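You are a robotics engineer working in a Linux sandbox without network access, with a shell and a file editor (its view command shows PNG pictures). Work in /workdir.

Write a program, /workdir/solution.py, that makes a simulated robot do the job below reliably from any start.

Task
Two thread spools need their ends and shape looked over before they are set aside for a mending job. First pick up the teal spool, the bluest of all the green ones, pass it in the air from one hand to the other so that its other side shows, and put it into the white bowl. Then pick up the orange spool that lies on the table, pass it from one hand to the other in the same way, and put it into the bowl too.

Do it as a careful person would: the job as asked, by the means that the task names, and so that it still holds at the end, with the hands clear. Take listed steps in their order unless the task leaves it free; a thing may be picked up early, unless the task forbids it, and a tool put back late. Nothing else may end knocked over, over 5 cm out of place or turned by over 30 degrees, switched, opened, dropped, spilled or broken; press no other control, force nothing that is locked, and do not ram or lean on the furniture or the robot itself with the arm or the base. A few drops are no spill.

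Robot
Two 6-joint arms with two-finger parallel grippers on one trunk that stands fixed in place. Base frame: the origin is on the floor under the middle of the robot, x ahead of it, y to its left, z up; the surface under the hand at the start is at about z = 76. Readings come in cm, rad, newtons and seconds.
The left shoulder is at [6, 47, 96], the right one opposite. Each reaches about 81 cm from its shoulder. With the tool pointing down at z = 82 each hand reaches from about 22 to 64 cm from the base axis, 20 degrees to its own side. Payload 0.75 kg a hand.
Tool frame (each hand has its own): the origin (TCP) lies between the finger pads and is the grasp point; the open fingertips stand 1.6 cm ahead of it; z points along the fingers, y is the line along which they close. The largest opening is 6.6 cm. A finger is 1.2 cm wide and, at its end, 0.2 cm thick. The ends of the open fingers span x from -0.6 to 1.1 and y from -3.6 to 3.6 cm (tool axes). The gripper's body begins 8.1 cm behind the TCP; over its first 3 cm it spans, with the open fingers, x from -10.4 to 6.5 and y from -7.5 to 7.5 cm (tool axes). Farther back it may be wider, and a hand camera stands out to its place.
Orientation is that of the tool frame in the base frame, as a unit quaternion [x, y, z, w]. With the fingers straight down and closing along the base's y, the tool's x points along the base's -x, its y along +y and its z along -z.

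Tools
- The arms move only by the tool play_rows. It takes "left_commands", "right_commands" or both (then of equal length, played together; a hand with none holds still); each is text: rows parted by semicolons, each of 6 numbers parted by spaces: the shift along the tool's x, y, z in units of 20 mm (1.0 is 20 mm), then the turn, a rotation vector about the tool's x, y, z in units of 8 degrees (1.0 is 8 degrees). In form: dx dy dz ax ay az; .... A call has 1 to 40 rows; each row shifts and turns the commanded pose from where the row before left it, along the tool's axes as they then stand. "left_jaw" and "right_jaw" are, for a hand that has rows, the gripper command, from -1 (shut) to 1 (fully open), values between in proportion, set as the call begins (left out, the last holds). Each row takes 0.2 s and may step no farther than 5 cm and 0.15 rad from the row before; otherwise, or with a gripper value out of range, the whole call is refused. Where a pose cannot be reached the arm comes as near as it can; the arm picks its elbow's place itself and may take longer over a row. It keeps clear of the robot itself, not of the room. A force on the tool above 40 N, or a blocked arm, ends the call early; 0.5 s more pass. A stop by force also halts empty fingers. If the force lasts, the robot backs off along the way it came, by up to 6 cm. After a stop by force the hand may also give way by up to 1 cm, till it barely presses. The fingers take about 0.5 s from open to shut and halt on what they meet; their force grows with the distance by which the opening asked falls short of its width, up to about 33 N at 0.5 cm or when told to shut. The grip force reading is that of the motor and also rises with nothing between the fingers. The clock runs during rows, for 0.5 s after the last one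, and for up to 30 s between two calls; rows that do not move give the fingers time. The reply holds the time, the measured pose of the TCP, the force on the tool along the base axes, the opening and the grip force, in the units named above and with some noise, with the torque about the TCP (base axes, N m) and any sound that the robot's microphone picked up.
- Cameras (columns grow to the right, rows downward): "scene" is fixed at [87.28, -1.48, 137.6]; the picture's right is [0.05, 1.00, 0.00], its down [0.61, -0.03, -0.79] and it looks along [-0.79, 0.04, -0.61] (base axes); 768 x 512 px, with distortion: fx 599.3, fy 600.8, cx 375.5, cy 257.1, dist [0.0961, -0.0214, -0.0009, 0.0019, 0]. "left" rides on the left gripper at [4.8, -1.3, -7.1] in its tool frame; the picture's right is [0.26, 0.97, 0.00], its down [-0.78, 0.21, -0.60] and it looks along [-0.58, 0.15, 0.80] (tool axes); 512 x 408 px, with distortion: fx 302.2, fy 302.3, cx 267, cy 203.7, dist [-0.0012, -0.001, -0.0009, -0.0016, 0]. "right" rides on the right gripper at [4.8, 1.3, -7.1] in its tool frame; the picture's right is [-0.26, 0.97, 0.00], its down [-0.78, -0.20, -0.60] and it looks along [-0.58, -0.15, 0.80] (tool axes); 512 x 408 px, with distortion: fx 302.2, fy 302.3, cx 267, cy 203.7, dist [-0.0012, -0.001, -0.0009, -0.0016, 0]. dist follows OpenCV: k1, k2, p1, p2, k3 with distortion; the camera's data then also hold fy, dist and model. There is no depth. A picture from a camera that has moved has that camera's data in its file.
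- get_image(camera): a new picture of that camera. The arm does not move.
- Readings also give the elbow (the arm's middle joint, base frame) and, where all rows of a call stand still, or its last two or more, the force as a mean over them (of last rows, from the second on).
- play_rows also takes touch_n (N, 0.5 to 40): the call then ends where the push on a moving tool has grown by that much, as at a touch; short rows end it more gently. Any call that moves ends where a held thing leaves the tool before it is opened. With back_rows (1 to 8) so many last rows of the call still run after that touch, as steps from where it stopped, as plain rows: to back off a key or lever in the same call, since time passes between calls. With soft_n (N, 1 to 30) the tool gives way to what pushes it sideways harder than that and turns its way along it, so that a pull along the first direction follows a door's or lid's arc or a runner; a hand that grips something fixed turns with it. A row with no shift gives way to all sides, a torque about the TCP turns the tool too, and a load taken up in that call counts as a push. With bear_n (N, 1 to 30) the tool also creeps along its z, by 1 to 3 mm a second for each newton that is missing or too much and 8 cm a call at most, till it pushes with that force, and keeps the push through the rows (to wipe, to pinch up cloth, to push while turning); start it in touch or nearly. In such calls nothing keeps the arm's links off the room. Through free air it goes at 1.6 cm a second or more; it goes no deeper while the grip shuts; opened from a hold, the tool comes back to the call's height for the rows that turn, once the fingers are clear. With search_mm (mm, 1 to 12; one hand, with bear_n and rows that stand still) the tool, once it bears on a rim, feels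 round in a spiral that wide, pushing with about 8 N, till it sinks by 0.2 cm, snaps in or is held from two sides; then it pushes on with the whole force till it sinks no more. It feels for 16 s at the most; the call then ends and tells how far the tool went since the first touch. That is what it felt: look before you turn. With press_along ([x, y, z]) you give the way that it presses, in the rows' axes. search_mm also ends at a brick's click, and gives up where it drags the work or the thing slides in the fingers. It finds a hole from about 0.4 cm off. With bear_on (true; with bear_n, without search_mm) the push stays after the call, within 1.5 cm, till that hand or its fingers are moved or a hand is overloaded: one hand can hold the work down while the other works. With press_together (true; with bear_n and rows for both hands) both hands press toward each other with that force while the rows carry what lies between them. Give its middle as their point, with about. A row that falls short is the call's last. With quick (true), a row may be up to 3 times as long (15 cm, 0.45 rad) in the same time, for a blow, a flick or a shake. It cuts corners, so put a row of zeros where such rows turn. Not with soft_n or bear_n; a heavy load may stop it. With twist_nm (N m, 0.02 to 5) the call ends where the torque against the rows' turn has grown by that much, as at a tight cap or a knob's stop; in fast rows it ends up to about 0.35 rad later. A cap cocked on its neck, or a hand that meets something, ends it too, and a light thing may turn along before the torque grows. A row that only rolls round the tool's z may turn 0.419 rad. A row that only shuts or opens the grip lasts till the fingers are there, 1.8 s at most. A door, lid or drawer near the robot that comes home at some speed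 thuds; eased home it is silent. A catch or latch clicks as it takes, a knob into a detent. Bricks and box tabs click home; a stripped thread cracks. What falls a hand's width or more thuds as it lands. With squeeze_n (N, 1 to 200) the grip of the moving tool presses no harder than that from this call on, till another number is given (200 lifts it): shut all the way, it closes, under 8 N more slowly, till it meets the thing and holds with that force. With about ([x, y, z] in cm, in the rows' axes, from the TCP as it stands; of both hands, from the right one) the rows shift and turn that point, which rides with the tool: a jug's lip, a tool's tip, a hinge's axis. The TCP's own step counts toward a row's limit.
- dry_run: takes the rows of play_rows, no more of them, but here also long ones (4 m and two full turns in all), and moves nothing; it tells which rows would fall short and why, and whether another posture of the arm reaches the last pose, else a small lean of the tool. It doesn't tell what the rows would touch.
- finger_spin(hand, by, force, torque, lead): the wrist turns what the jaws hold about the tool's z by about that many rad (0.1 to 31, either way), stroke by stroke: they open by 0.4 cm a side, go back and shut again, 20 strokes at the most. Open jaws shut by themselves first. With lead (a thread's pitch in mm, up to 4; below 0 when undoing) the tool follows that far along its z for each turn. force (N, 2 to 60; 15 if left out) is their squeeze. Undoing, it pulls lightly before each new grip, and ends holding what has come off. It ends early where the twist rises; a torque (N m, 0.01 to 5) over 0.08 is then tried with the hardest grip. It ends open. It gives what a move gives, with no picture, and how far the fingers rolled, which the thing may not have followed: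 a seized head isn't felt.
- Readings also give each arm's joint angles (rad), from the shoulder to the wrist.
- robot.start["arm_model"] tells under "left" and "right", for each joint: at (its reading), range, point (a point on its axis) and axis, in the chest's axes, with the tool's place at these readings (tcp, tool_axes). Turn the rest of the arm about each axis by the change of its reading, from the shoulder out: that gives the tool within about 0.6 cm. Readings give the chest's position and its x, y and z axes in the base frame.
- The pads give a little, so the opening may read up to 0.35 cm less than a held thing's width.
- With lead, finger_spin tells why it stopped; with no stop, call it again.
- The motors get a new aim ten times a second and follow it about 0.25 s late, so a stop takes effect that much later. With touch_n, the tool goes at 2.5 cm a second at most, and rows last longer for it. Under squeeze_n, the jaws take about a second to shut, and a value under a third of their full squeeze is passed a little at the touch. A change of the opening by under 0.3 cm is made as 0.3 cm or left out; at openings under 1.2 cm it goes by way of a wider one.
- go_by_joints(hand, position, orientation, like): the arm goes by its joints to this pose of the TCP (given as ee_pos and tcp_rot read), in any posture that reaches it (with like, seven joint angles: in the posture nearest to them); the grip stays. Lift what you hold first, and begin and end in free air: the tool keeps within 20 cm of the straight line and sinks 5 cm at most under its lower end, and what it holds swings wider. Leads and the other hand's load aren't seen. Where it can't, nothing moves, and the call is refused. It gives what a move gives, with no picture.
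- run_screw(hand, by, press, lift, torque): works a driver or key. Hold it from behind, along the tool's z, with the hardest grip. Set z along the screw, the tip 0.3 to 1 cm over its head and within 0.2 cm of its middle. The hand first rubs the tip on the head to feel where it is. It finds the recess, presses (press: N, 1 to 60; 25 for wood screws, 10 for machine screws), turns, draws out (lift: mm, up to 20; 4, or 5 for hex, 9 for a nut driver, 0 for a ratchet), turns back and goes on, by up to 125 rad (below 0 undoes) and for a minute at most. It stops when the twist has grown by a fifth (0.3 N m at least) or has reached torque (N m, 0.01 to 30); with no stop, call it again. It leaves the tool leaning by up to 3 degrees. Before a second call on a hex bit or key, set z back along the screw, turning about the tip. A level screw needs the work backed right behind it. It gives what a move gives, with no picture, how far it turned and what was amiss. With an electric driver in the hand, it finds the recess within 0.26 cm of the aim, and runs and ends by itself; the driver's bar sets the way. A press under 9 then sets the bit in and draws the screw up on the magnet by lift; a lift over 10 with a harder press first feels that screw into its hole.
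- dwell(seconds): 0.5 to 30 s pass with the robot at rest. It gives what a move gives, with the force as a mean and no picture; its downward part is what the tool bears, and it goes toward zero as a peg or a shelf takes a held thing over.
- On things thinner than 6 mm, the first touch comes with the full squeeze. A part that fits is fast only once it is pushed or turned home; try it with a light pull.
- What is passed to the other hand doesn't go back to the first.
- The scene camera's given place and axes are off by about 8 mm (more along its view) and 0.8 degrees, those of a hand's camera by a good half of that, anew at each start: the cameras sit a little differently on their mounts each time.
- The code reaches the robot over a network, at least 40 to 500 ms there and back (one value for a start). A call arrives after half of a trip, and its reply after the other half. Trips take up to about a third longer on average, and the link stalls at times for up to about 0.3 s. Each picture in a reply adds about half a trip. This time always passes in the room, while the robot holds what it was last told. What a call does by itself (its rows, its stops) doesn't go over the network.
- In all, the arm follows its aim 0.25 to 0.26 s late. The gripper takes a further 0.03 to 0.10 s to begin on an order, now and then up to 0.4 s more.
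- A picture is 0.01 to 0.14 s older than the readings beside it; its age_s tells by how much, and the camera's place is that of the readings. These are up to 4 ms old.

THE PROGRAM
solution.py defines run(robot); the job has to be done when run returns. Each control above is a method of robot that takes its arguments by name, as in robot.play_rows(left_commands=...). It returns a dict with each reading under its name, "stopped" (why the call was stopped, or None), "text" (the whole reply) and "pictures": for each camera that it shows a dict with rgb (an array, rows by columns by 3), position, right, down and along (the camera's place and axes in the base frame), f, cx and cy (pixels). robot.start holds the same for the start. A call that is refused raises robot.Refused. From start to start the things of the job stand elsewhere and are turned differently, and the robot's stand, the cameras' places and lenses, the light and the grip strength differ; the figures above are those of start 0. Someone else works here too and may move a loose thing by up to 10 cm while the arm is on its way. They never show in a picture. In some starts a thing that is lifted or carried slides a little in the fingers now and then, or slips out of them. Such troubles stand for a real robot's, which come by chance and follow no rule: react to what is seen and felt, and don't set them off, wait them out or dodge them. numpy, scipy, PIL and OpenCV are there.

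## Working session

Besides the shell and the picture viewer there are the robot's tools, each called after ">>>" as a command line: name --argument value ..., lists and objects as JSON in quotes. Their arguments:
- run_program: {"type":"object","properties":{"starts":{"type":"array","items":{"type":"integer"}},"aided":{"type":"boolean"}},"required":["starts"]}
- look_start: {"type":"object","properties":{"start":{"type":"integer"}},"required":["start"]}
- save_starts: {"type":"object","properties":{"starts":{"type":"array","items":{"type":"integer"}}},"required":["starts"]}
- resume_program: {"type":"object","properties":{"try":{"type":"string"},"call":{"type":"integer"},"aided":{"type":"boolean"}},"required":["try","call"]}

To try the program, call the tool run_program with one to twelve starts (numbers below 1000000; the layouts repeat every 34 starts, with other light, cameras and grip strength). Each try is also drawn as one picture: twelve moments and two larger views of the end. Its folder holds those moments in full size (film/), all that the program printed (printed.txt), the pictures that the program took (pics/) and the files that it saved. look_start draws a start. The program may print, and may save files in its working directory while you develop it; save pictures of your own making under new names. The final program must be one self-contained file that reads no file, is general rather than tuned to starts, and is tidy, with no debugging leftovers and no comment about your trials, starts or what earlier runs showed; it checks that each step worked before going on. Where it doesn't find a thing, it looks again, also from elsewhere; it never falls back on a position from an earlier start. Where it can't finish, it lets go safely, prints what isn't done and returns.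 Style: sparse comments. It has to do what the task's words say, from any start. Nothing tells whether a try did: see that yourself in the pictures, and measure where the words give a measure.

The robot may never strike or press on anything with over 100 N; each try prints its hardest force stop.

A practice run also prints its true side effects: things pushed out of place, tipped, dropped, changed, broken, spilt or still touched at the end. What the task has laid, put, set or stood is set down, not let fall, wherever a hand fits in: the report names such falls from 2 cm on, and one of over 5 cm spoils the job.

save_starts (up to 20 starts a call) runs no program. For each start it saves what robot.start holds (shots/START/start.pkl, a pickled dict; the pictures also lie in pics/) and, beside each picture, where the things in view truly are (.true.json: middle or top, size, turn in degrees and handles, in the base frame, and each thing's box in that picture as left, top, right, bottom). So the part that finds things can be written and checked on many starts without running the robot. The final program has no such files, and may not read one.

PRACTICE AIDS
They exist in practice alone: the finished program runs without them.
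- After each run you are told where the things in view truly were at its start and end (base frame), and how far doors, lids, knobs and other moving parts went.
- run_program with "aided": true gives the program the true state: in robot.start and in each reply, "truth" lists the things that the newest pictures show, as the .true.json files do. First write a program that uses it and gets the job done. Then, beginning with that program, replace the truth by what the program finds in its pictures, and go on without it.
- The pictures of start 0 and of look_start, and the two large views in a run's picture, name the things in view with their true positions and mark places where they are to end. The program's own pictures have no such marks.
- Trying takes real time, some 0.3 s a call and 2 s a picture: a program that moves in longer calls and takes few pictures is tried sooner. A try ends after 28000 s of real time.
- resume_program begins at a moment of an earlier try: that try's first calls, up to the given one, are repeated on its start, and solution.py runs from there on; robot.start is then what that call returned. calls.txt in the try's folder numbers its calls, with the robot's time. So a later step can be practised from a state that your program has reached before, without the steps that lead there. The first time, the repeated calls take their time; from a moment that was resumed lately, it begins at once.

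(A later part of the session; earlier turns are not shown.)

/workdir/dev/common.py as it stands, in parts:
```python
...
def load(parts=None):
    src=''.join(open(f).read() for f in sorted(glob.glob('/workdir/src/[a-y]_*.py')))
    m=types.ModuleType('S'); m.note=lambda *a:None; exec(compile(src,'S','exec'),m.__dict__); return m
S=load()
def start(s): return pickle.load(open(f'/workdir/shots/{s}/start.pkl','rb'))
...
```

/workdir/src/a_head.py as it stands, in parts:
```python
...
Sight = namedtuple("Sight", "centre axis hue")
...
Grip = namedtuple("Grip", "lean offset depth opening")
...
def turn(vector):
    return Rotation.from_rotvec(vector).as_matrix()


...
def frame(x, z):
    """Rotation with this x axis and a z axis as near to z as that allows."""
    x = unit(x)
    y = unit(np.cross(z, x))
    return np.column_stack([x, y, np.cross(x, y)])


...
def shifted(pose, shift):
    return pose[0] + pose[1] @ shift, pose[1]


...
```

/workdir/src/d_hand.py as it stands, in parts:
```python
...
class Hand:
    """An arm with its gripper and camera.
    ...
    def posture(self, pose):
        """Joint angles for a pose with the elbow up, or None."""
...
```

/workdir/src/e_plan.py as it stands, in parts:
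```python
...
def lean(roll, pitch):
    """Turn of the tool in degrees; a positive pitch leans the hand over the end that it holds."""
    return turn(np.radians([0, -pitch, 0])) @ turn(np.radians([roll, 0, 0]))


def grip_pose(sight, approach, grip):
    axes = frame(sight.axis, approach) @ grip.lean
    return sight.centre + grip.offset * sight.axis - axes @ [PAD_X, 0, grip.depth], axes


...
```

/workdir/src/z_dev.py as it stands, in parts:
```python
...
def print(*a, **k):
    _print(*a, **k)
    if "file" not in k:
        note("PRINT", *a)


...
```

```bash
cd /workdir; cat runs/007_start3/notes.txt | cut -c1-260; cat runs/007_start3/calls.txt | head -20; python3 -c "
import pickle
s=pickle.load(open('shots/0/start.pkl','rb'))
print(s.keys()); print(s['text'] if 'text' in s else '')
import json
print(json.dumps(json.load(open('shots/0/pics/000_scene.true.json')))[:3000])
"; ls shots/0 shots/0/pics
```

```text
[1 t=0]    truth scene [('thread', [44.6, -3.4, 77.8]), ('dampin', [31.3, 9.4, 78.6]), ('thread', [44.5, 10.5, 77.4])]
[1 t=0] bowl score 0.93 share 1.00 scale 1.00
[1 t=0] bowl from afar [30.22  8.96 81.  ]
[2 t=0]    truth scene [('thread', [44.6, -3.4, 77.8]), ('dampin', [31.3, 9.4, 78.6]), ('thread', [44.5, 10.5, 77.4])]
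[2 t=0] search Sight(centre=array([45.28, -5.46, 75.85]), axis=array([-0.82, -0.57, -0.03]), hue=159.4522247314453)
[2 t=0] plans [np.float64(5.08), np.float64(0.38)]
[6 t=7]    truth right [('thread', [44.6, -3.4, 77.8]), ('dampin', [31.3, 9.4, 78.6]), ('thread', [44.5, 10.5, 77.4])]
[6 t=7] hover right Sight(centre=array([44.52, -4.32, 77.43]), axis=array([ 0.85,  0.52, -0.05]), hue=157.39382934570312)
[6 t=7] grip [  0. -10.   0.] 0.1499999999999999 cost 0.47
[9 t=12]    truth right [('thread', [44.6, -3.4, 77.8]), ('dampin', [31.3, 9.4, 78.6]), ('thread', [44.5, 10.5, 77.4])]
[9 t=12] station [0.5, 0, -4.2] miss [-0.02  0.03 -0.03] centre [44.6  -4.18 77.63] axis [ 0.98  0.   -0.18] hue 157
[11 t=15]    truth right [('thread', [44.6, -3.4, 77.8]), ('dampin', [31.3, 9.4, 78.6]), ('thread', [44.5, 10.5, 77.4])]
[11 t=15] station [0, 0, 0] miss [-0.24 -0.02 -0.08] centre [44.74 -4.03 77.65] axis [ 0.99 -0.   -0.16] hue 157
[14 t=20]    truth right [('thread', [44.6, -3.5, 86.5]), ('dampin', [31.3, 9.4, 78.6]), ('thread', [44.5, 10.5, 77.4])]
[14 t=20] in hand right [-1.29 -0.03  0.35] [ 0.99 -0.03 -0.13] 3.24
[18 t=34]    truth left [('thread', [40.4, 0.0, 92.5]), ('dampin', [31.3, 9.4, 78.6]), ('thread', [44.5, 10.5, 77.4])]
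[18 t=34] standoff Sight(centre=array([41.55,  0.91, 93.86]), axis=array([ 0.99,  0.15, -0.03]), hue=155.99899291992188)
[19 t=34]    truth right [('thread', [40.4, 0.0, 92.5]), ('dampin', [31.3, 9.4, 78.6]), ('thread', [44.5, 10.5, 77.4])]
[19 t=34] in hand right [-1.23 -0.02  0.43] [ 1.   -0.01 -0.1 ] 3.24
[21 t=38]    truth left [('thread', [40.4, 0.0, 92.5]), ('dampin', [31.3, 9.4, 78.6]), ('thread', [44.5, 10.5, 77.4])]
[21 t=38] station [0.6, 0, -4.5] miss [0.09 0.61 0.57] centre [41.55  0.58 93.78] axis [ 0.99  0.02 -0.14] hue 156
[23 t=41]    truth left [('thread', [40.3, 0.0, 92.6]), ('dampin', [31.3, 9.4, 78.6]), ('thread', [44.5, 10.5, 77.4])]
[23 t=41] station [0, 0, 0] miss [-0.1   0.    0.24] centre [41.47  0.47 93.64] axis [ 0.99  0.01 -0.12] hue 155
[24 t=43] both 3.24 3.46
[28 t=52]    truth left [('thread', [40.4, -0.1, 92.5]), ('dampin', [31.3, 9.4, 78.6]), ('thread', [44.5, 10.5, 77.4])]
[28 t=52] in hand left [-1.06 -0.03  0.73] [ 1.    0.02 -0.08] 3.46
[30 t=60]    truth left [('thread', [31.2, 8.6, 88.9]), ('dampin', [31.3, 9.4, 78.6]), ('thread', [44.5, 10.5, 77.4])]
[30 t=60] in hand left [-1.09 -0.    0.94] [ 0.99  0.   -0.14] 3.43
[30 t=60] bowl score 0.40 share 0.45 scale 1.01
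[30 t=60] bowl seen [30.95 10.3  81.16]
[32 t=65]    truth left [('thread', [30.9, 10.9, 84.2]), ('dampin', [31.3, 9.4, 78.6]), ('thread', [44.5, 10.5, 77.4])]
[32 t=65] in hand left [-1.08  0.01  0.94] [ 0.99  0.01 -0.12] 3.43
[32 t=65] bowl score 0.36 share 0.37 scale 0.91
[32 t=65] bowl seen [31.58  9.7  80.04]
[32 t=65] release at [-0.    1.05 -1.99] x [-1.  0.  0.] z [ 0.  0. -1.]
[35 t=72] release miss [ 0.15 -0.1   0.44]
[36 t=72]    truth left [('thread', [31.6, 9.8, 78.5]), ('dampin', [31.4, 9.3, 78.6]), ('thread', [44.5, 10.5, 77.4])]
[38 t=75]    truth left [('thread', [31.6, 9.8, 78.5]), ('dampin', [31.4, 9.3, 78.6]), ('thread', [44.5, 10.5, 77.4])]
[42 t=82]    truth left [('thread', [31.6, 9.8, 78.5]), ('dampin', [31.4, 9.3, 78.6]), ('thread', [44.5, 10.5, 77.4])]
[42 t=82] bowl score 0.61 share 0.87 scale 0.99
[42 t=82] bowl seen [31.6  10.89 79.88]
[42 t=82] in bowl teal spool (array([-0.33, -0.04, -1.45]), array([ 1.  , -0.01, -0.05]), 156)
[43 t=82]    truth scene [('thread', [31.6, 9.8, 78.5]), ('dampin', [31.4, 9.3, 78.6]), ('thread', [44.5, 10.5, 77.4])]
[43 t=82] bowl score 0.76 share 0.86 scale 0.95
[43 t=82] bowl from afar [30.5   8.68 81.  ]
[44 t=82]    truth scene [('thread', [31.6, 9.8, 78.5]), ('dampin', [31.4, 9.3, 78.6]), ('thread', [44.5, 10.5, 77.4])]
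[44 t=82] search Sight(centre=array([44.27,  9.49, 76.44]), axis=array([0.82, 0.57, 0.05]), hue=23.85500717163086)
[44 t=82] plans [np.float64(1.16), np.float64(2.81)]
[47 t=88]    truth left [('thread', [31.6, 9.8, 78.5]), ('dampin', [31.4, 9.3, 78.6]), ('thread', [44.5, 10.5, 77.4])]
[47 t=88] hover left Sight(centre=array([44.33, 11.52, 76.8 ]), axis=array([ 0.87,  0.49, -0.07]), hue=24.133075714111328)
[47 t=88] grip [0. 0. 0.] 0.44999999999999996 cost 0.03
[50 t=93]    truth left [('thread', [31.6, 9.8, 78.5]), ('dampin', [31.4, 9.3, 78.6]), ('thread', [44.5, 10.5, 77.4])]
[50 t=93] station [0.5, 0, -4.2] miss [ 0.15 -0.36 -0.59] centre [44.52 11.22 77.2 ] axis [1.   0.01 0.01] hue 23
[52 t=96]    truth left [('thread', [31.6, 9.8, 78.5]), ('dampin', [31.4, 9.3, 78.6]), ('thread', [44.5, 10.5, 77.4])]
[52 t=96] station [0, 0, 0] miss [-0.03  0.15  0.01] centre [44.68 11.26 77.32] axis [ 1.   -0.   -0.01] hue 20
[55 t=102]    truth left [('thread', [31.6, 9.8, 78.5]), ('dampin', [31.4, 9.3, 78.6]), ('thread', [44.4, 10.5, 86.3])]
[55 t=102] in hand left [-1.15  0.09  0.44] [ 1.   -0.02  0.01] 2.64
[59 t=115]    truth right [('thread', [31.6, 9.8, 78.5]), ('dampin', [31.4, 9.3, 78.6]), ('thread', [39.9, -0.2, 92.1])]
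[59 t=115] standoff Sight(centre=array([40.08, -0.55, 93.08]), axis=array([ 0.99, -0.13, -0.04]), hue=20.635848999023438)
[60 t=115]    truth left [('thread', [31.6, 9.8, 78.5]), ('dampin', [31.4, 9.3, 78.6]), ('thread', [39.9, -0.1, 92.1])]
[60 t=115] in hand left [-1.08  0.06  0.38] [ 1.   -0.02 -0.01] 2.64
[62 t=119]    truth right [('thread', [31.6, 9.8, 78.5]), ('dampin', [31.4, 9.3, 78.6]), ('thread', [39.9, -0.1, 92.1])]
[62 t=119] station [0.6, 0, -4.5] miss [ 0.18 -0.59  0.23] centre [40.19 -0.17 93.12] axis [ 0.98 -0.   -0.17] hue 20
[64 t=122]    truth right [('thread', [31.6, 9.8, 78.5]), ('dampin', [31.4, 9.3, 78.6]), ('thread', [39.9, -0.1, 92.2])]
[64 t=122] station [0, 0, 0] miss [0.1  0.26 0.01] centre [40.25 -0.14 93.02] axis [ 1.   -0.02 -0.09] hue 20
[65 t=124] both 2.64 2.69
[69 t=133]    truth right [('thread', [31.6, 9.8, 78.5]), ('dampin', [31.4, 9.3, 78.6]), ('thread', [40.0, 0.0, 92.3])]
[69 t=133] in hand right [-0.94  0.01  0.48] [ 1.   -0.03 -0.06] 2.69
[71 t=141]    truth right [('thread', [31.6, 9.8, 78.5]), ('dampin', [31.4, 9.3, 78.6]), ('thread', [31.3, 6.8, 88.8])]
[71 t=141] in hand right [-0.92  0.04  0.31] [ 0.99  0.02 -0.15] 2.64
[71 t=141] bowl score 0.47 share 0.48 scale 0.98
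[71 t=141] bowl seen [31.45  8.2  80.7 ]
[71 t=141] in bowl teal spool (array([ 0.09,  0.52, -2.45]), array([1.  , 0.03, 0.01]), 157)
[73 t=146]    truth right [('thread', [31.6, 9.8, 78.5]), ('dampin', [31.4, 9.3, 78.6]), ('thread', [30.9, 7.7, 84.6])]
[73 t=146] in hand right [-0.99 -0.02  0.47] [ 1.   -0.   -0.08] 2.64
[73 t=146] bowl score 0.40 share 0.44 scale 0.98
[73 t=146] bowl seen [31.97  8.43 80.49]
[73 t=146] in bowl teal spool (array([-0.13,  0.36, -2.23]), array([ 1.  ,  0.03, -0.04]), 156)
[73 t=146] release at [-0.   -1.5   0.01] x [-0.98  0.   -0.17] z [ 0.17  0.28 -0.95]
[76 t=153] release miss [0.15 0.17 0.55]
[77 t=153]    truth right [('thread', [31.6, 10.0, 78.5]), ('dampin', [31.4, 9.3, 78.6]), ('thread', [31.5, 7.8, 81.3])]
[79 t=154]    truth right [('thread', [31.6, 10.2, 78.5]), ('dampin', [31.4, 9.3, 78.6]), ('thread', [31.6, 7.7, 80.5])]
[83 t=162]    truth right [('thread', [31.6, 10.3, 78.5]), ('dampin', [31.4, 9.3, 78.6]), ('thread', [30.6, 7.1, 78.7])]
[83 t=162] bowl score 0.64 share 0.85 scale 1.00
[83 t=162] bowl seen [31.75  8.15 80.49]
[83 t=162] in bowl teal spool (array([ 0.13,  1.07, -2.62]), array([ 1.  , -0.01, -0.01]), 156)
[83 t=162] in bowl orange spool (array([-0.66, -2.19, -2.39]), array([ 0.98, -0.01, -0.19]), 22)
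[84 t=167] END
1 0.4 s get_image
2 1.0 s get_image
3 3.6 s play_rows
4 4.6 s play_rows
5 7.3 s play_rows
6 7.6 s get_image
7 9.1 s play_rows
8 12.1 s play_rows
9 12.5 s get_image
10 15.1 s play_rows
11 15.5 s get_image
12 17.6 s play_rows
13 20.2 s play_rows
14 20.6 s get_image
15 25.7 s play_rows
16 26.8 s play_rows
17 33.7 s play_rows
18 34.0 s get_image
19 34.5 s get_image
20 37.5 s play_rows
dict_keys(['stopped', 'text', 'time_s', 'left_ee_pos', 'left_tcp_rot', 'left_wrist_force', 'left_torque', 'left_opening', 'left_gripper_force', 'left_joint angles', 'left_elbow', 'right_ee_pos', 'right_tcp_rot', 'right_wrist_force', 'right_torque', 'right_opening', 'right_gripper_force', 'right_joint angles', 'right_elbow', 'chest position', 'chest axes', 'pictures', 'arm_model'])
time_s: 0.0
left_ee_pos: [32.39, 14.32, 102.73]
left_tcp_rot: [0.001, 1.0, 0.005, -0.004]
left_wrist_force: [-0.2, 1.1, 0.4]
left_torque: [-0.02, -0.04, 0.03]
left_opening: 6.6
left_gripper_force: 0.1
left_joint angles: [0.892, 0.216, 0.0, 1.398, 0.0, 1.539, 0.888]
left_elbow: [13.71, 37.4, 124.0]
right_ee_pos: [33.51, -11.31, 99.69]
right_tcp_rot: [-0.001, 1.0, -0.004, -0.004]
right_wrist_force: [0.3, 0.5, -1.2]
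right_torque: [-0.03, -0.01, 0.01]
right_opening: 6.6
right_gripper_force: 0.1
right_joint angles: [0.915, 0.333, 0.0, 1.33, 0.0, 1.491, 0.911]
right_elbow: [15.4, -34.8, 122.4]
chest position: [-0.01, 0.01, 96.0]
chest axes: [[1.0, 0.0, 0.0], [0.0, 1.0, 0.0], [0.0, 0.0, 1.0]]
{"time_s": 0.0, "things": [{"name": "thread spool", "centre": [44.6, -8.4, 77.8], "size": [3.5, 3.5, 5.6], "yaw": -60.0, "tilt": 90, "foot_top_z": [76.0, 79.5], "box": [276, 416, 321, 469]}, {"name": "damping bowl", "centre": [32.9, 3.1, 78.6], "size": [12.0, 11.7, 5.1], "yaw": -79.0, "tilt": 0, "foot_top_z": [76.0, 81.1], "box": [343, 310, 436, 390]}, {"name": "thread spool", "centre": [44.5, 5.5, 77.4], "size": [2.9, 2.9, 5.8], "yaw": -60.0, "tilt": 90, "foot_top_z": [76.0, 78.9], "box": [398, 414, 438, 459]}, {"name": "button", "centre": [54.7, -21.2, 76.6], "size": [2.2, 2.1, 0.4], "yaw": -90.0, "tilt": 0, "foot_top_z": [76.4, 76.8]}, {"name": "button", "centre": [55.8, -23.9, 76.6], "size": [2.2, 2.1, 0.4], "yaw": -40.0, "tilt": 0, "foot_top_z": [76.4, 76.8]}, {"name": "moss green thread spool", "centre": [56.8, 17.8, 77.5], "size": [3.1, 3.1, 5.8], "yaw": 34.0, "tilt": 90, "foot_top_z": [76.0, 79.1], "box": [548, 509, 574, 518]}, {"name": "button tray", "centre": [57.0, -25.0, 76.9], "size": [12.0, 9.0, 1.8], "yaw": -87.0, "tilt": 0, "foot_top_z": [76.0, 77.8], "box": [154, 514, 188, 518]}, {"name": "button", "centre": [58.9, -21.6, 76.6], "size": [2.2, 2.1, 0.4], "yaw": 60.0, "tilt": 0, "foot_top_z": [76.4, 76.8]}, {"name": "button", "centre": [54.9, -28.7, 76.6], "size": [2.2, 2.1, 0.4], "yaw": 10.0, "tilt": 0, "foot_top_z": [76.4, 76.8]}, {"name": "button", "centre": [57.4, -26.2, 76.6], "size": [2.2, 2.1, 0.4], "yaw": 110.0, "tilt": 0, "foot_top_z": [76.4, 76.8]}, {"name": "forest green thread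 spool", "centre": [59.6, 19.5, 77.5], "size": [3.1, 3.1, 5.8], "yaw": 33.0, "tilt": 90, "foot_top_z": [76.0, 79.1]}, {"name": "forest green thread spool", "centre": [60.1, 9.4, 77.5], "size": [2.9, 2.9, 5.8], "yaw": 33.0, "tilt": 90, "foot_top_z": [76.0, 78.9]}, {"name": "taped bottle green thread spool", "centre": [60.9, 1.6, 77.7], "size": [3.4, 3.4, 5.6], "yaw": 34.0, "tilt": 90, "foot_top_z": [76.0, 79.4]}, {"name": "leaf green thread spool", "centre": [64.0, -3.1, 77.7], "size": [3.5, 3.5, 5.6], "yaw": 33.0, "tilt": 90, "foot_top_z": [76.0, 79.5]}, {"name": "button", "centre": [59.2, -28.8, 76.6], "size": [2.2, 2.1, 0.4], "yaw": 160.0, "tilt": 0, "foot_top_z": [76.4, 76.8]}, {"name": "lint roller", "centre": [61.9, 29.6, 78.5], "size": [21.4, 3.2, 3.2], "yaw": 1.0, "tilt": 0, "foot_top_z": [76.9, 80.1], "handles": [[56.2, 29.5, 78.5]], "box": [641, 472, 683, 521]}]}
shots/0:
pics
start.pkl

shots/0/pics:
000_left.json
000_left.png
000_left.true.json
000_right.json
000_right.png
000_right.true.json
000_scene.json
000_scene.png
000_scene.true.json
```

View /workdir/runs/007_start3/film.png

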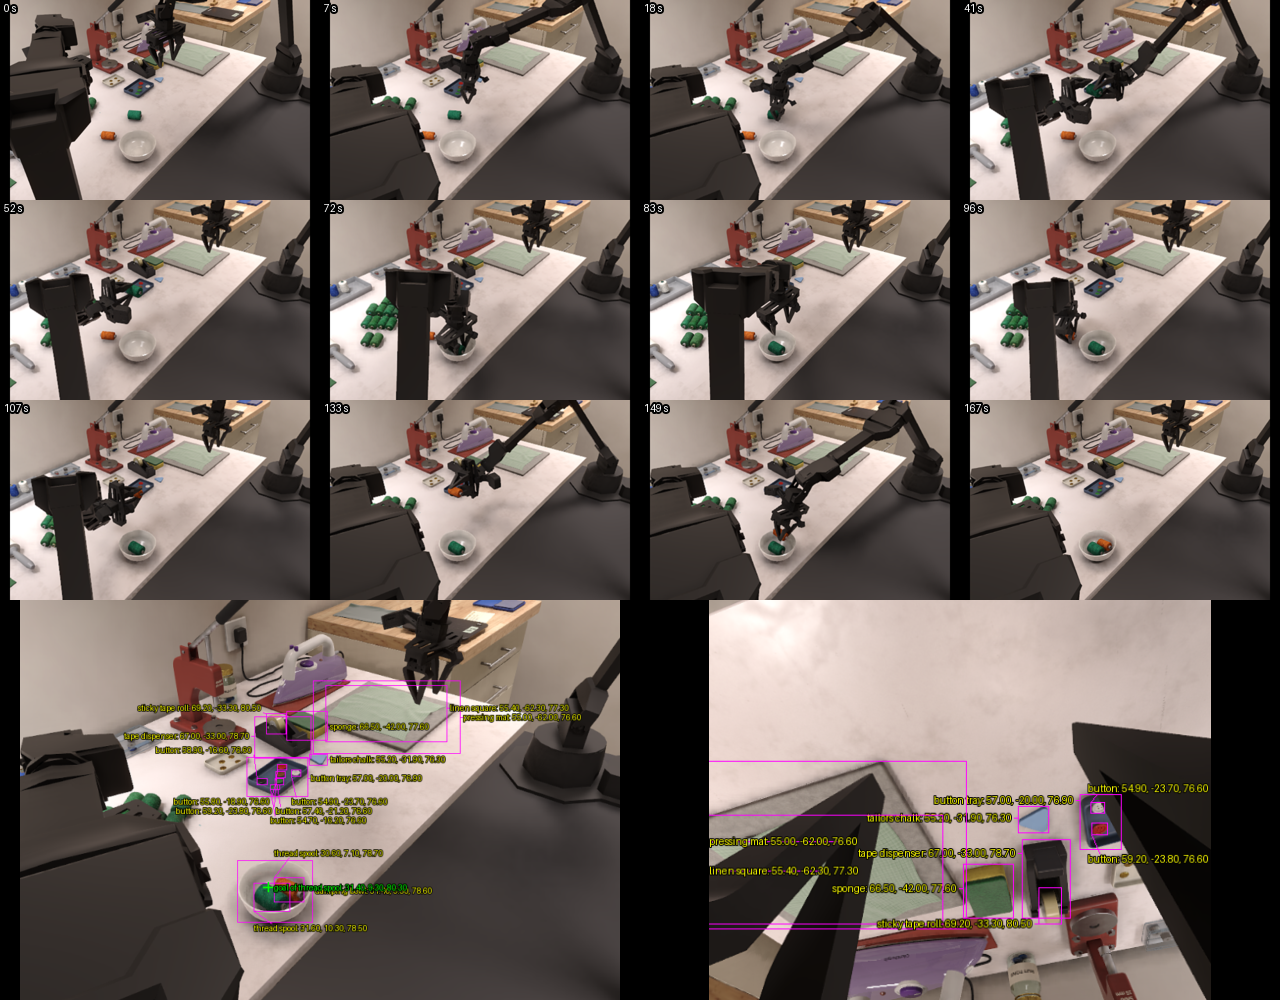

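```bash
cd /workdir; ls runs/007_start0/pics | head -30; grep truth runs/007_start0/notes.txt | head -8 | cut -c1-200; cat dev/t_ov.py; cat dev/mont.py; nproc; free -g
```

```text
000_left.json
000_left.png
000_right.json
000_right.png
000_scene.json
000_scene.png
001_scene.json
001_scene.png
002_scene.json
002_scene.png
007_right.json
007_right.png
010_right.json
010_right.png
013_right.json
013_right.png
016_right.json
016_right.png
017_right.json
017_right.png
019_right.json
019_right.png
020_right.json
020_right.png
021_right.json
021_right.png
022_right.json
022_right.png
023_right.json
023_right.png
[1 t=0]    truth scene [('thread', [44.6, -8.4, 77.8]), ('dampin', [32.9, 3.1, 78.6]), ('thread', [44.5, 5.5, 77.4])]
[2 t=0]    truth scene [('thread', [44.6, -8.4, 77.8]), ('dampin', [32.9, 3.1, 78.6]), ('thread', [44.5, 5.5, 77.4])]
[6 t=7]    truth right [('thread', [44.6, -8.4, 77.8]), ('dampin', [32.9, 3.1, 78.6]), ('thread', [44.5, 5.5, 77.4])]
[9 t=11]    truth right [('thread', [44.6, -8.4, 77.8]), ('dampin', [32.9, 3.1, 78.6]), ('thread', [44.5, 5.5, 77.4])]
[11 t=14]    truth right [('thread', [44.6, -8.4, 77.8]), ('dampin', [32.9, 3.1, 78.6]), ('thread', [44.5, 5.5, 77.4])]
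[14 t=18]    truth right [('thread', [44.5, -8.3, 85.0]), ('dampin', [32.9, 3.1, 78.6]), ('thread', [44.5, 5.5, 77.4])]
[15 t=18]    truth right [('thread', [44.5, -8.3, 85.1]), ('dampin', [32.9, 3.1, 78.6]), ('thread', [44.5, 5.5, 77.4])]
[16 t=18]    truth right [('thread', [44.5, -8.3, 85.1]), ('dampin', [32.9, 3.1, 78.6]), ('thread', [44.5, 5.5, 77.4])]
# overlay of spool fits on hand pictures: run, spool, indices...
from common import *
run=sys.argv[1]; sp=getattr(S,sys.argv[2]); idx=[int(x) for x in sys.argv[3:]]
ims=[]
for i,c,v,tp,last,r in runviews(run):
    if i not in idx: continue
    im=bgr(v); p,R=tp
    im=np.clip(255*(im/255.)**0.7,0,255).astype(np.uint8)
    best=None
    for d in (10,14,20):
        for blob,hue in S.colour_blobs(v,sp,d,1):
            o=S.blob_outline(v,blob); st=v.position+d*v.rays(np.argwhere(blob).mean(0)[::-1])[0]
            f=S.fit_spool(v,sp,o,st,R[:,0],8,1)
            if best is None or f[0]<best[0][0]: best=(f,o)
    if best:
        f,o=best; draw_spool(im,v,sp,f[1],f[2])
        for q in o: cv2.circle(im,(int(round(q[0])),int(round(q[1]))),1,(255,0,255),-1)
        print(i,c,'cost %.1f'%f[0],(f[1]-p)@R,f[2]@R,'share %.2f'%f[3])
    cv2.putText(im,f'{i} {c}',(4,16),0,0.6,(0,255,255),2); ims.append(im)
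while len(ims)%3: ims.append(ims[0]*0)
cv2.imwrite('m.png',np.vstack([np.hstack(ims[i:i+3]) for i in range(0,len(ims),3)]))
import sys, glob, cv2, numpy as np, os
def mont(files,out,cols=4,w=420):
    ims=[]
    for f in files:
        im=cv2.imread(f); im=cv2.resize(im,(w,int(w*408/512)),interpolation=cv2.INTER_AREA)
        cv2.putText(im,os.path.basename(f)[:-4],(4,16),0,0.55,(0,255,255),2); ims.append(im)
    while len(ims)%cols: ims.append(ims[0]*0)
    cv2.imwrite(out,np.vstack([np.hstack(ims[i:i+cols]) for i in range(0,len(ims),cols)]))
if __name__=='__main__':
    fs=sorted(glob.glob(sys.argv[1])); a=int(sys.argv[2]) if len(sys.argv)>2 else 0; b=int(sys.argv[3]) if len(sys.argv)>3 else 99
    print(len(fs)); mont(fs[a:b],'dev/m.png',int(sys.argv[4]) if len(sys.argv)>4 else 5,int(sys.argv[5]) if len(sys.argv)>5 else 340)
2
               total        used        free      shared  buff/cache   available
Mem:               3           0           3           0           0           3
Swap:              0           0           0
```

```bash
cd /workdir/dev; python3 t_ov.py 007_start0 TEAL 9 11 14
```

```text
9 right cost 0.7 [-1.27  0.42  4.44] [ 1.   -0.01 -0.01] share 0.96
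11 right cost 1.1 [-1.03  0.18  0.12] [ 1.   -0.01  0.03] share 0.96
14 right cost 7.3 [-1.57 -0.13  1.1 ] [ 0.77  0.05 -0.64] share 1.00
```

View /workdir/dev/m.png

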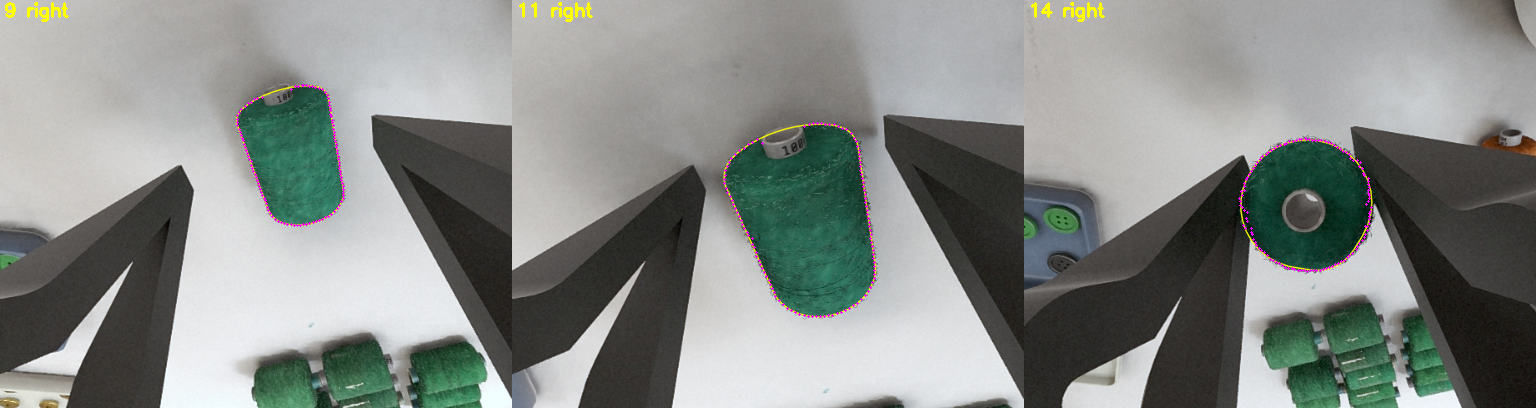

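```bash
cd /workdir/dev; cat t_plan.py | head -30; cat > t_meet.py <<'E'
from common import *
class R:
    Refused=Exception
    start=start(0)
rd=dict(R.start); L=S.Hand(R,'left',rd); Rh=S.Hand(R,'right',rd)
for role in ('giver','taker'):
    print(role)
    for x in (38,41,44,47,50):
        row=[]
        for a in range(-40,41,10):
            # z tilted toward +x by a
            z=np.array([np.sin(np.radians(a)),np.cos(np.radians(a)),0]); 
            xx=np.array([np.cos(np.radians(a)),-np.sin(np.radians(a)),0])*(-1 if role=='giver' else 1)
            ax=S.frame(xx,z); s=''
            for back in (0,12):
                q=Rh.posture((np.array([x,0,93])-back*z,ax))
                s+= '  -  /  - ' if q is None else ' %.2f/%.2f'%(q[2],q[4])
            row.append(s)
        print(x,' |'.join(row))
q=Rh.posture((np.array([44,0,93]),S.frame([-1,0,0],[0,1,0]))); print(q)
q=Rh.posture((np.array([44,0,93]),S.frame([1,0,0],[0,1,0]))); print(q)
E
python3 t_meet.py
```

```text
from common import *
class R: pass
r=R(); r.start=start(0); rd=dict(r.start)
H=[S.Hand(r,s,rd) for s in('left','right')]
ax=S.heading(np.radians(30))
for s in (0,3,6,18,26):
    t,o,b=truth(s); b=np.r_[b[:2],81]
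    for sp,c in((S.TEAL,t),(S.ORANGE,o)):
        for h in H:
            t0=time.time(); cost,si,g=S.plan_pick(h,sp,S.Sight(c,ax,0),b,{})
            print(s,sp.name,h.side,'%.2f'%cost,g and (si.axis,np.degrees(S.turn_between(np.eye(3),g.lean)),round(g.depth,2)),'%.2fs'%(time.time()-t0))
    for h in H:
        held=S.Sight(np.array([-1.05,0,0.54]),np.array([.985,0,-.174]),0)
        t0=time.time(); p,A=S.plan_release(h,S.TEAL,held,b,{}); c=p+A@held.centre-b
        print('  teal',h.side,c,A[:,0],A[:,2],'%.2fs'%(time.time()-t0))
        held=S.Sight(np.array([-1.05,0,0.54]),np.array([.985,0,-.174]),0)
        for cc in (c*[1,1,0],c*[.5,.5,0]):
            t0=time.time(); p,B=S.plan_release(h,S.ORANGE,held,b,{S.TEAL:S.Sight(cc+[0,0,-2.5],S.unit((A@held.axis)*[1,1,0]),0)})
            print('    orange',p+B@held.centre-b,B[:,0],B[:,2],'%.2fs'%(time.time()-t0))
giver
38  1.06/1.64 0.86/1.84 | 1.30/1.50 1.28/1.69 | 1.50/1.36 1.60/1.55 | 1.67/1.25 1.86/1.44 | 1.81/1.15 2.09/1.36 | 1.91/1.08 2.27/1.30 | 1.98/1.03 2.41/1.29 |  -  /  -  2.48/1.29 |  -  /  -   -  /  - 
41  0.84/1.68  -  /  -  | 1.14/1.52 1.09/1.71 | 1.36/1.38 1.45/1.57 | 1.55/1.25 1.73/1.45 | 1.70/1.15 1.97/1.35 | 1.81/1.06 2.17/1.28 | 1.90/1.00 2.32/1.25 | 1.94/0.97 2.40/1.25 |  -  /  -   -  /  - 
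44   -  /  -   -  /  -  | 0.93/1.54 0.84/1.74 | 1.20/1.39 1.28/1.58 | 1.41/1.26 1.60/1.45 | 1.58/1.14 1.85/1.34 | 1.70/1.04 2.06/1.27 | 1.80/0.98 2.22/1.22 | 1.85/0.93 2.32/1.21 |  -  /  -   -  /  - 
47   -  /  -   -  /  -  |  -  /  -   -  /  -  | 1.01/1.41 1.08/1.60 | 1.25/1.26 1.44/1.46 | 1.44/1.13 1.72/1.34 | 1.59/1.03 1.95/1.25 | 1.69/0.95 2.12/1.19 | 1.76/0.89 2.23/1.17 |  -  /  -   -  /  - 
50   -  /  -   -  /  -  |  -  /  -   -  /  -  | 0.75/1.42 0.83/1.62 | 1.07/1.27 1.27/1.47 | 1.29/1.13 1.58/1.34 | 1.45/1.01 1.82/1.24 | 1.57/0.92 2.01/1.16 | 1.65/0.85 2.14/1.13 |  -  /  -   -  /  - 
taker
38  1.06/1.64 0.86/1.84 | 1.30/1.50 1.29/1.69 | 1.50/1.36 1.60/1.55 | 1.67/1.25 1.86/1.44 | 1.81/1.15 2.09/1.36 | 1.91/1.08 2.27/1.30 | 1.98/1.03 2.41/1.28 |  -  /  -  2.48/1.29 |  -  /  -   -  /  - 
41  0.84/1.68  -  /  -  | 1.14/1.52 1.09/1.71 | 1.36/1.38 1.45/1.57 | 1.55/1.25 1.73/1.44 | 1.70/1.14 1.97/1.35 | 1.81/1.06 2.17/1.28 | 1.90/1.00 2.32/1.25 | 1.94/0.97 2.40/1.24 |  -  /  -   -  /  - 
44   -  /  -   -  /  -  | 0.93/1.54 0.85/1.74 | 1.20/1.39 1.28/1.58 | 1.41/1.26 1.60/1.45 | 1.58/1.14 1.85/1.34 | 1.71/1.04 2.06/1.27 | 1.80/0.97 2.22/1.22 | 1.85/0.93 2.32/1.20 |  -  /  -   -  /  - 
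47   -  /  -   -  /  -  |  -  /  -   -  /  -  | 1.01/1.41 1.08/1.60 | 1.26/1.26 1.44/1.46 | 1.44/1.13 1.72/1.34 | 1.59/1.03 1.95/1.25 | 1.69/0.95 2.12/1.19 | 1.76/0.89 2.24/1.16 |  -  /  -   -  /  - 
50   -  /  -   -  /  -  |  -  /  -   -  /  -  | 0.76/1.42 0.83/1.62 | 1.07/1.27 1.27/1.46 | 1.29/1.13 1.58/1.34 | 1.46/1.01 1.83/1.23 | 1.57/0.92 2.01/1.16 | 1.65/0.85 2.14/1.13 |  -  /  -   -  /  - 
[ 0.62  0.76  1.58  2.03  1.14 -0.86]
[0.62 0.76 1.58 2.03 1.14 2.28]
```

```bash
cd /workdir/dev; cat > t_meet.py <<'E'
from common import *
class R:
    Refused=Exception
    start=start(0)
rd=dict(R.start); L=S.Hand(R,'left',rd); Rh=S.Hand(R,'right',rd)
q=10
for giver,taker in ((Rh,L),):
  for p in (-20,0,10,30,45,60,80):
    for dip in (0,30,60,90):
        held=S.Sight(np.array([-1,0,.8]),np.array([np.cos(np.radians(p)),0,-np.sin(np.radians(p))]),0)
        st=S.turn([0,np.radians(dip),0])@S.turn([0,0,-giver.outward*np.radians(p+q)/2])
        axis,app=st[:,0],giver.outward*st[:,1]
        ax=S.frame(-axis,-app)@S.frame(held.axis,S.UP).T
        place=np.array([44,0,93.])
        a=giver.posture((place-ax@held.centre,ax))
        gp=S.grip_pose(S.Sight(place,axis,0),app,S.Grip(S.lean(0,q),1.4,.3,6))
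        b=taker.posture(gp); c=taker.posture(S.shifted(gp,[3,0,-12]))
        print(p,dip,a,b,c, ax[:,2], gp[1][:,2])
E
python3 t_meet.py
```

```text
-20 0 [ 0.56  0.85  1.38  1.76  1.34 -0.68] [0.55 0.91 1.26 1.74 1.33 2.53] [0.32 0.93 1.2  1.6  1.52 2.58] [-0.26  0.97  0.  ] [-0.26 -0.97  0.  ]
-20 30 [ 0.57  0.88  1.4   1.89  1.41 -0.26] [0.56 0.95 1.29 1.89 1.39 2.93] [0.33 1.03 1.26 1.74 1.58 2.93] [-0.22  0.97  0.13] [-0.22 -0.97  0.13]
-20 60 [0.59 0.89 1.47 2.05 1.43 0.16] [ 0.59  0.96  1.38  2.05  1.42 -2.97] None [-0.13  0.97  0.22] [-0.13 -0.97  0.22]
-20 90 [0.61 0.86 1.56 2.21 1.4  0.58] [ 0.63  0.92  1.52  2.22  1.4  -2.58] [ 0.41  0.99  1.7   2.05  1.63 -2.73] [-0.    0.97  0.26] [-0.   -0.97  0.26]
0 0 [ 0.59  0.76  1.56  1.93  1.21 -0.82] [0.58 0.81 1.46 1.9  1.2  2.38] [0.32 0.77 1.54 1.73 1.4  2.38] [-0.09  1.    0.  ] [-0.09 -1.    0.  ]
0 30 [ 0.59  0.77  1.57  1.98  1.24 -0.33] [0.58 0.83 1.47 1.96 1.23 2.85] [0.33 0.83 1.57 1.79 1.43 2.81] [-0.08  1.    0.04] [-0.08 -1.    0.04]
0 60 [0.6  0.77 1.58 2.03 1.25 0.17] [ 0.59  0.84  1.51  2.03  1.25 -2.97] None [-0.04  1.    0.08] [-0.04 -1.    0.08]
0 90 [0.6  0.77 1.6  2.09 1.23 0.66] [ 0.61  0.82  1.57  2.1   1.24 -2.51] [ 0.38  0.82  1.8   1.94  1.46 -2.66] [-0.    1.    0.09] [-0.   -1.    0.09]
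10 0 [ 0.62  0.73  1.64  2.04  1.16 -0.9 ] [0.6  0.77 1.55 2.   1.15 2.3 ] [0.33 0.71 1.68 1.82 1.35 2.29] [0. 1. 0.] [ 0. -1.  0.]
10 30 [ 0.61  0.72  1.64  2.03  1.15 -0.36] [0.6  0.78 1.55 2.01 1.15 2.81] [0.34 0.75 1.7  1.83 1.36 2.76] [-0.  1.  0.] [ 0. -1. -0.]
10 60 [0.61 0.72 1.62 2.02 1.15 0.18] [ 0.6   0.78  1.57  2.02  1.15 -2.97] None [-0.  1. -0.] [ 0. -1. -0.]
10 90 [0.6  0.72 1.6  2.01 1.15 0.72] [ 0.61  0.77  1.59  2.03  1.16 -2.46] [ 0.36  0.74  1.84  1.88  1.38 -2.6 ] [ 0.  1. -0.] [ 0. -1. -0.]
30 0 [ 0.67  0.67  1.76  2.28  1.06 -1.06] [0.64 0.7  1.69 2.24 1.05 2.13] [0.37 0.6  1.93 2.03 1.26 2.11] [0.17 0.98 0.  ] [ 0.17 -0.98  0.  ]
30 30 [ 0.67  0.63  1.75  2.16  0.97 -0.44] [0.64 0.68 1.68 2.13 0.98 2.73] [0.37 0.58 1.93 1.95 1.19 2.68] [ 0.15  0.98 -0.09] [ 0.15 -0.98 -0.09]
30 60 [0.64 0.62 1.68 1.99 0.94 0.23] [ 0.63  0.68  1.64  1.99  0.96 -2.93] None [ 0.09  0.98 -0.15] [ 0.09 -0.98 -0.15]
30 90 [0.61 0.65 1.59 1.83 0.99 0.88] [ 0.61  0.69  1.59  1.86  1.   -2.32] [ 0.36  0.58  1.87  1.74  1.21 -2.45] [ 0.    0.98 -0.17] [ 0.   -0.98 -0.17]
45 0 [ 0.73  0.64  1.83  2.49  1.01 -1.19] [0.69 0.67 1.77 2.44 1.   2.  ] [0.43 0.53 2.09 2.24 1.23 1.98] [0.3  0.95 0.  ] [ 0.3  -0.95  0.  ]
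45 30 [ 0.71  0.57  1.81  2.29  0.82 -0.51] [0.68 0.62 1.75 2.25 0.84 2.65] [0.42 0.46 2.06 2.08 1.06 2.62] [ 0.26  0.95 -0.15] [ 0.26 -0.95 -0.15]
45 60 [0.67 0.56 1.7  1.94 0.77 0.29] [ 0.65  0.61  1.68  1.95  0.8  -2.88] [ 0.4   0.44  1.98  1.82  1.01 -2.96] [ 0.15  0.95 -0.26] [ 0.15 -0.95 -0.26]
45 90 [0.63 0.61 1.56 1.66 0.89 1.04] [ 0.62  0.65  1.57  1.69  0.9  -2.17] [ 0.37  0.48  1.86  1.6   1.1  -2.29] [ 0.    0.95 -0.3 ] [ 0.   -0.95 -0.3 ]
60 0 [ 0.79  0.62  1.88  2.72  0.97 -1.32] [0.75 0.64 1.84 2.66 0.96 1.86] [0.52 0.47 2.22 2.47 1.21 1.84] [0.42 0.91 0.  ] [ 0.42 -0.91  0.  ]
60 30 [ 0.77  0.52  1.84  2.45  0.68 -0.61] [0.73 0.56 1.81 2.41 0.7  2.55] [0.5  0.34 2.17 2.23 0.91 2.55] [ 0.37  0.91 -0.21] [ 0.37 -0.91 -0.21]
60 60 [0.71 0.51 1.71 1.85 0.61 0.41] [ 0.69  0.55  1.7   1.87  0.64 -2.78] [ 0.45  0.32  2.02  1.77  0.83 -2.85] [ 0.21  0.91 -0.37] [ 0.21 -0.91 -0.37]
60 90 [0.64 0.59 1.51 1.44 0.82 1.24] [ 0.63  0.61  1.54  1.49  0.82 -1.97] [ 0.39  0.4   1.82  1.42  1.01 -2.09] [ 0.    0.91 -0.42] [ 0.   -0.91 -0.42]
80 0 None [0.83 0.62 1.88 2.98 0.94 1.67] [0.67 0.43 2.33 2.83 1.21 1.68] [0.57 0.82 0.  ] [ 0.57 -0.82  0.  ]
80 30 [ 0.85  0.47  1.86  2.77  0.49 -0.85] [0.8  0.5  1.84 2.7  0.52 2.34] [0.63 0.21 2.26 2.52 0.68 2.4 ] [ 0.5   0.82 -0.29] [ 0.5  -0.82 -0.29]
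80 60 [0.77 0.46 1.68 1.57 0.4  0.71] [ 0.74  0.49  1.69  1.64  0.43 -2.53] [ 0.54  0.19  2.03  1.58  0.59 -2.59] [ 0.29  0.82 -0.5 ] [ 0.29 -0.82 -0.5 ]
80 90 [0.68 0.58 1.41 1.11 0.79 1.56] [ 0.66  0.59  1.46  1.16  0.78 -1.66] [ 0.44  0.34  1.72  1.14  0.95 -1.77] [ 0.    0.82 -0.57] [ 0.   -0.82 -0.57]
```

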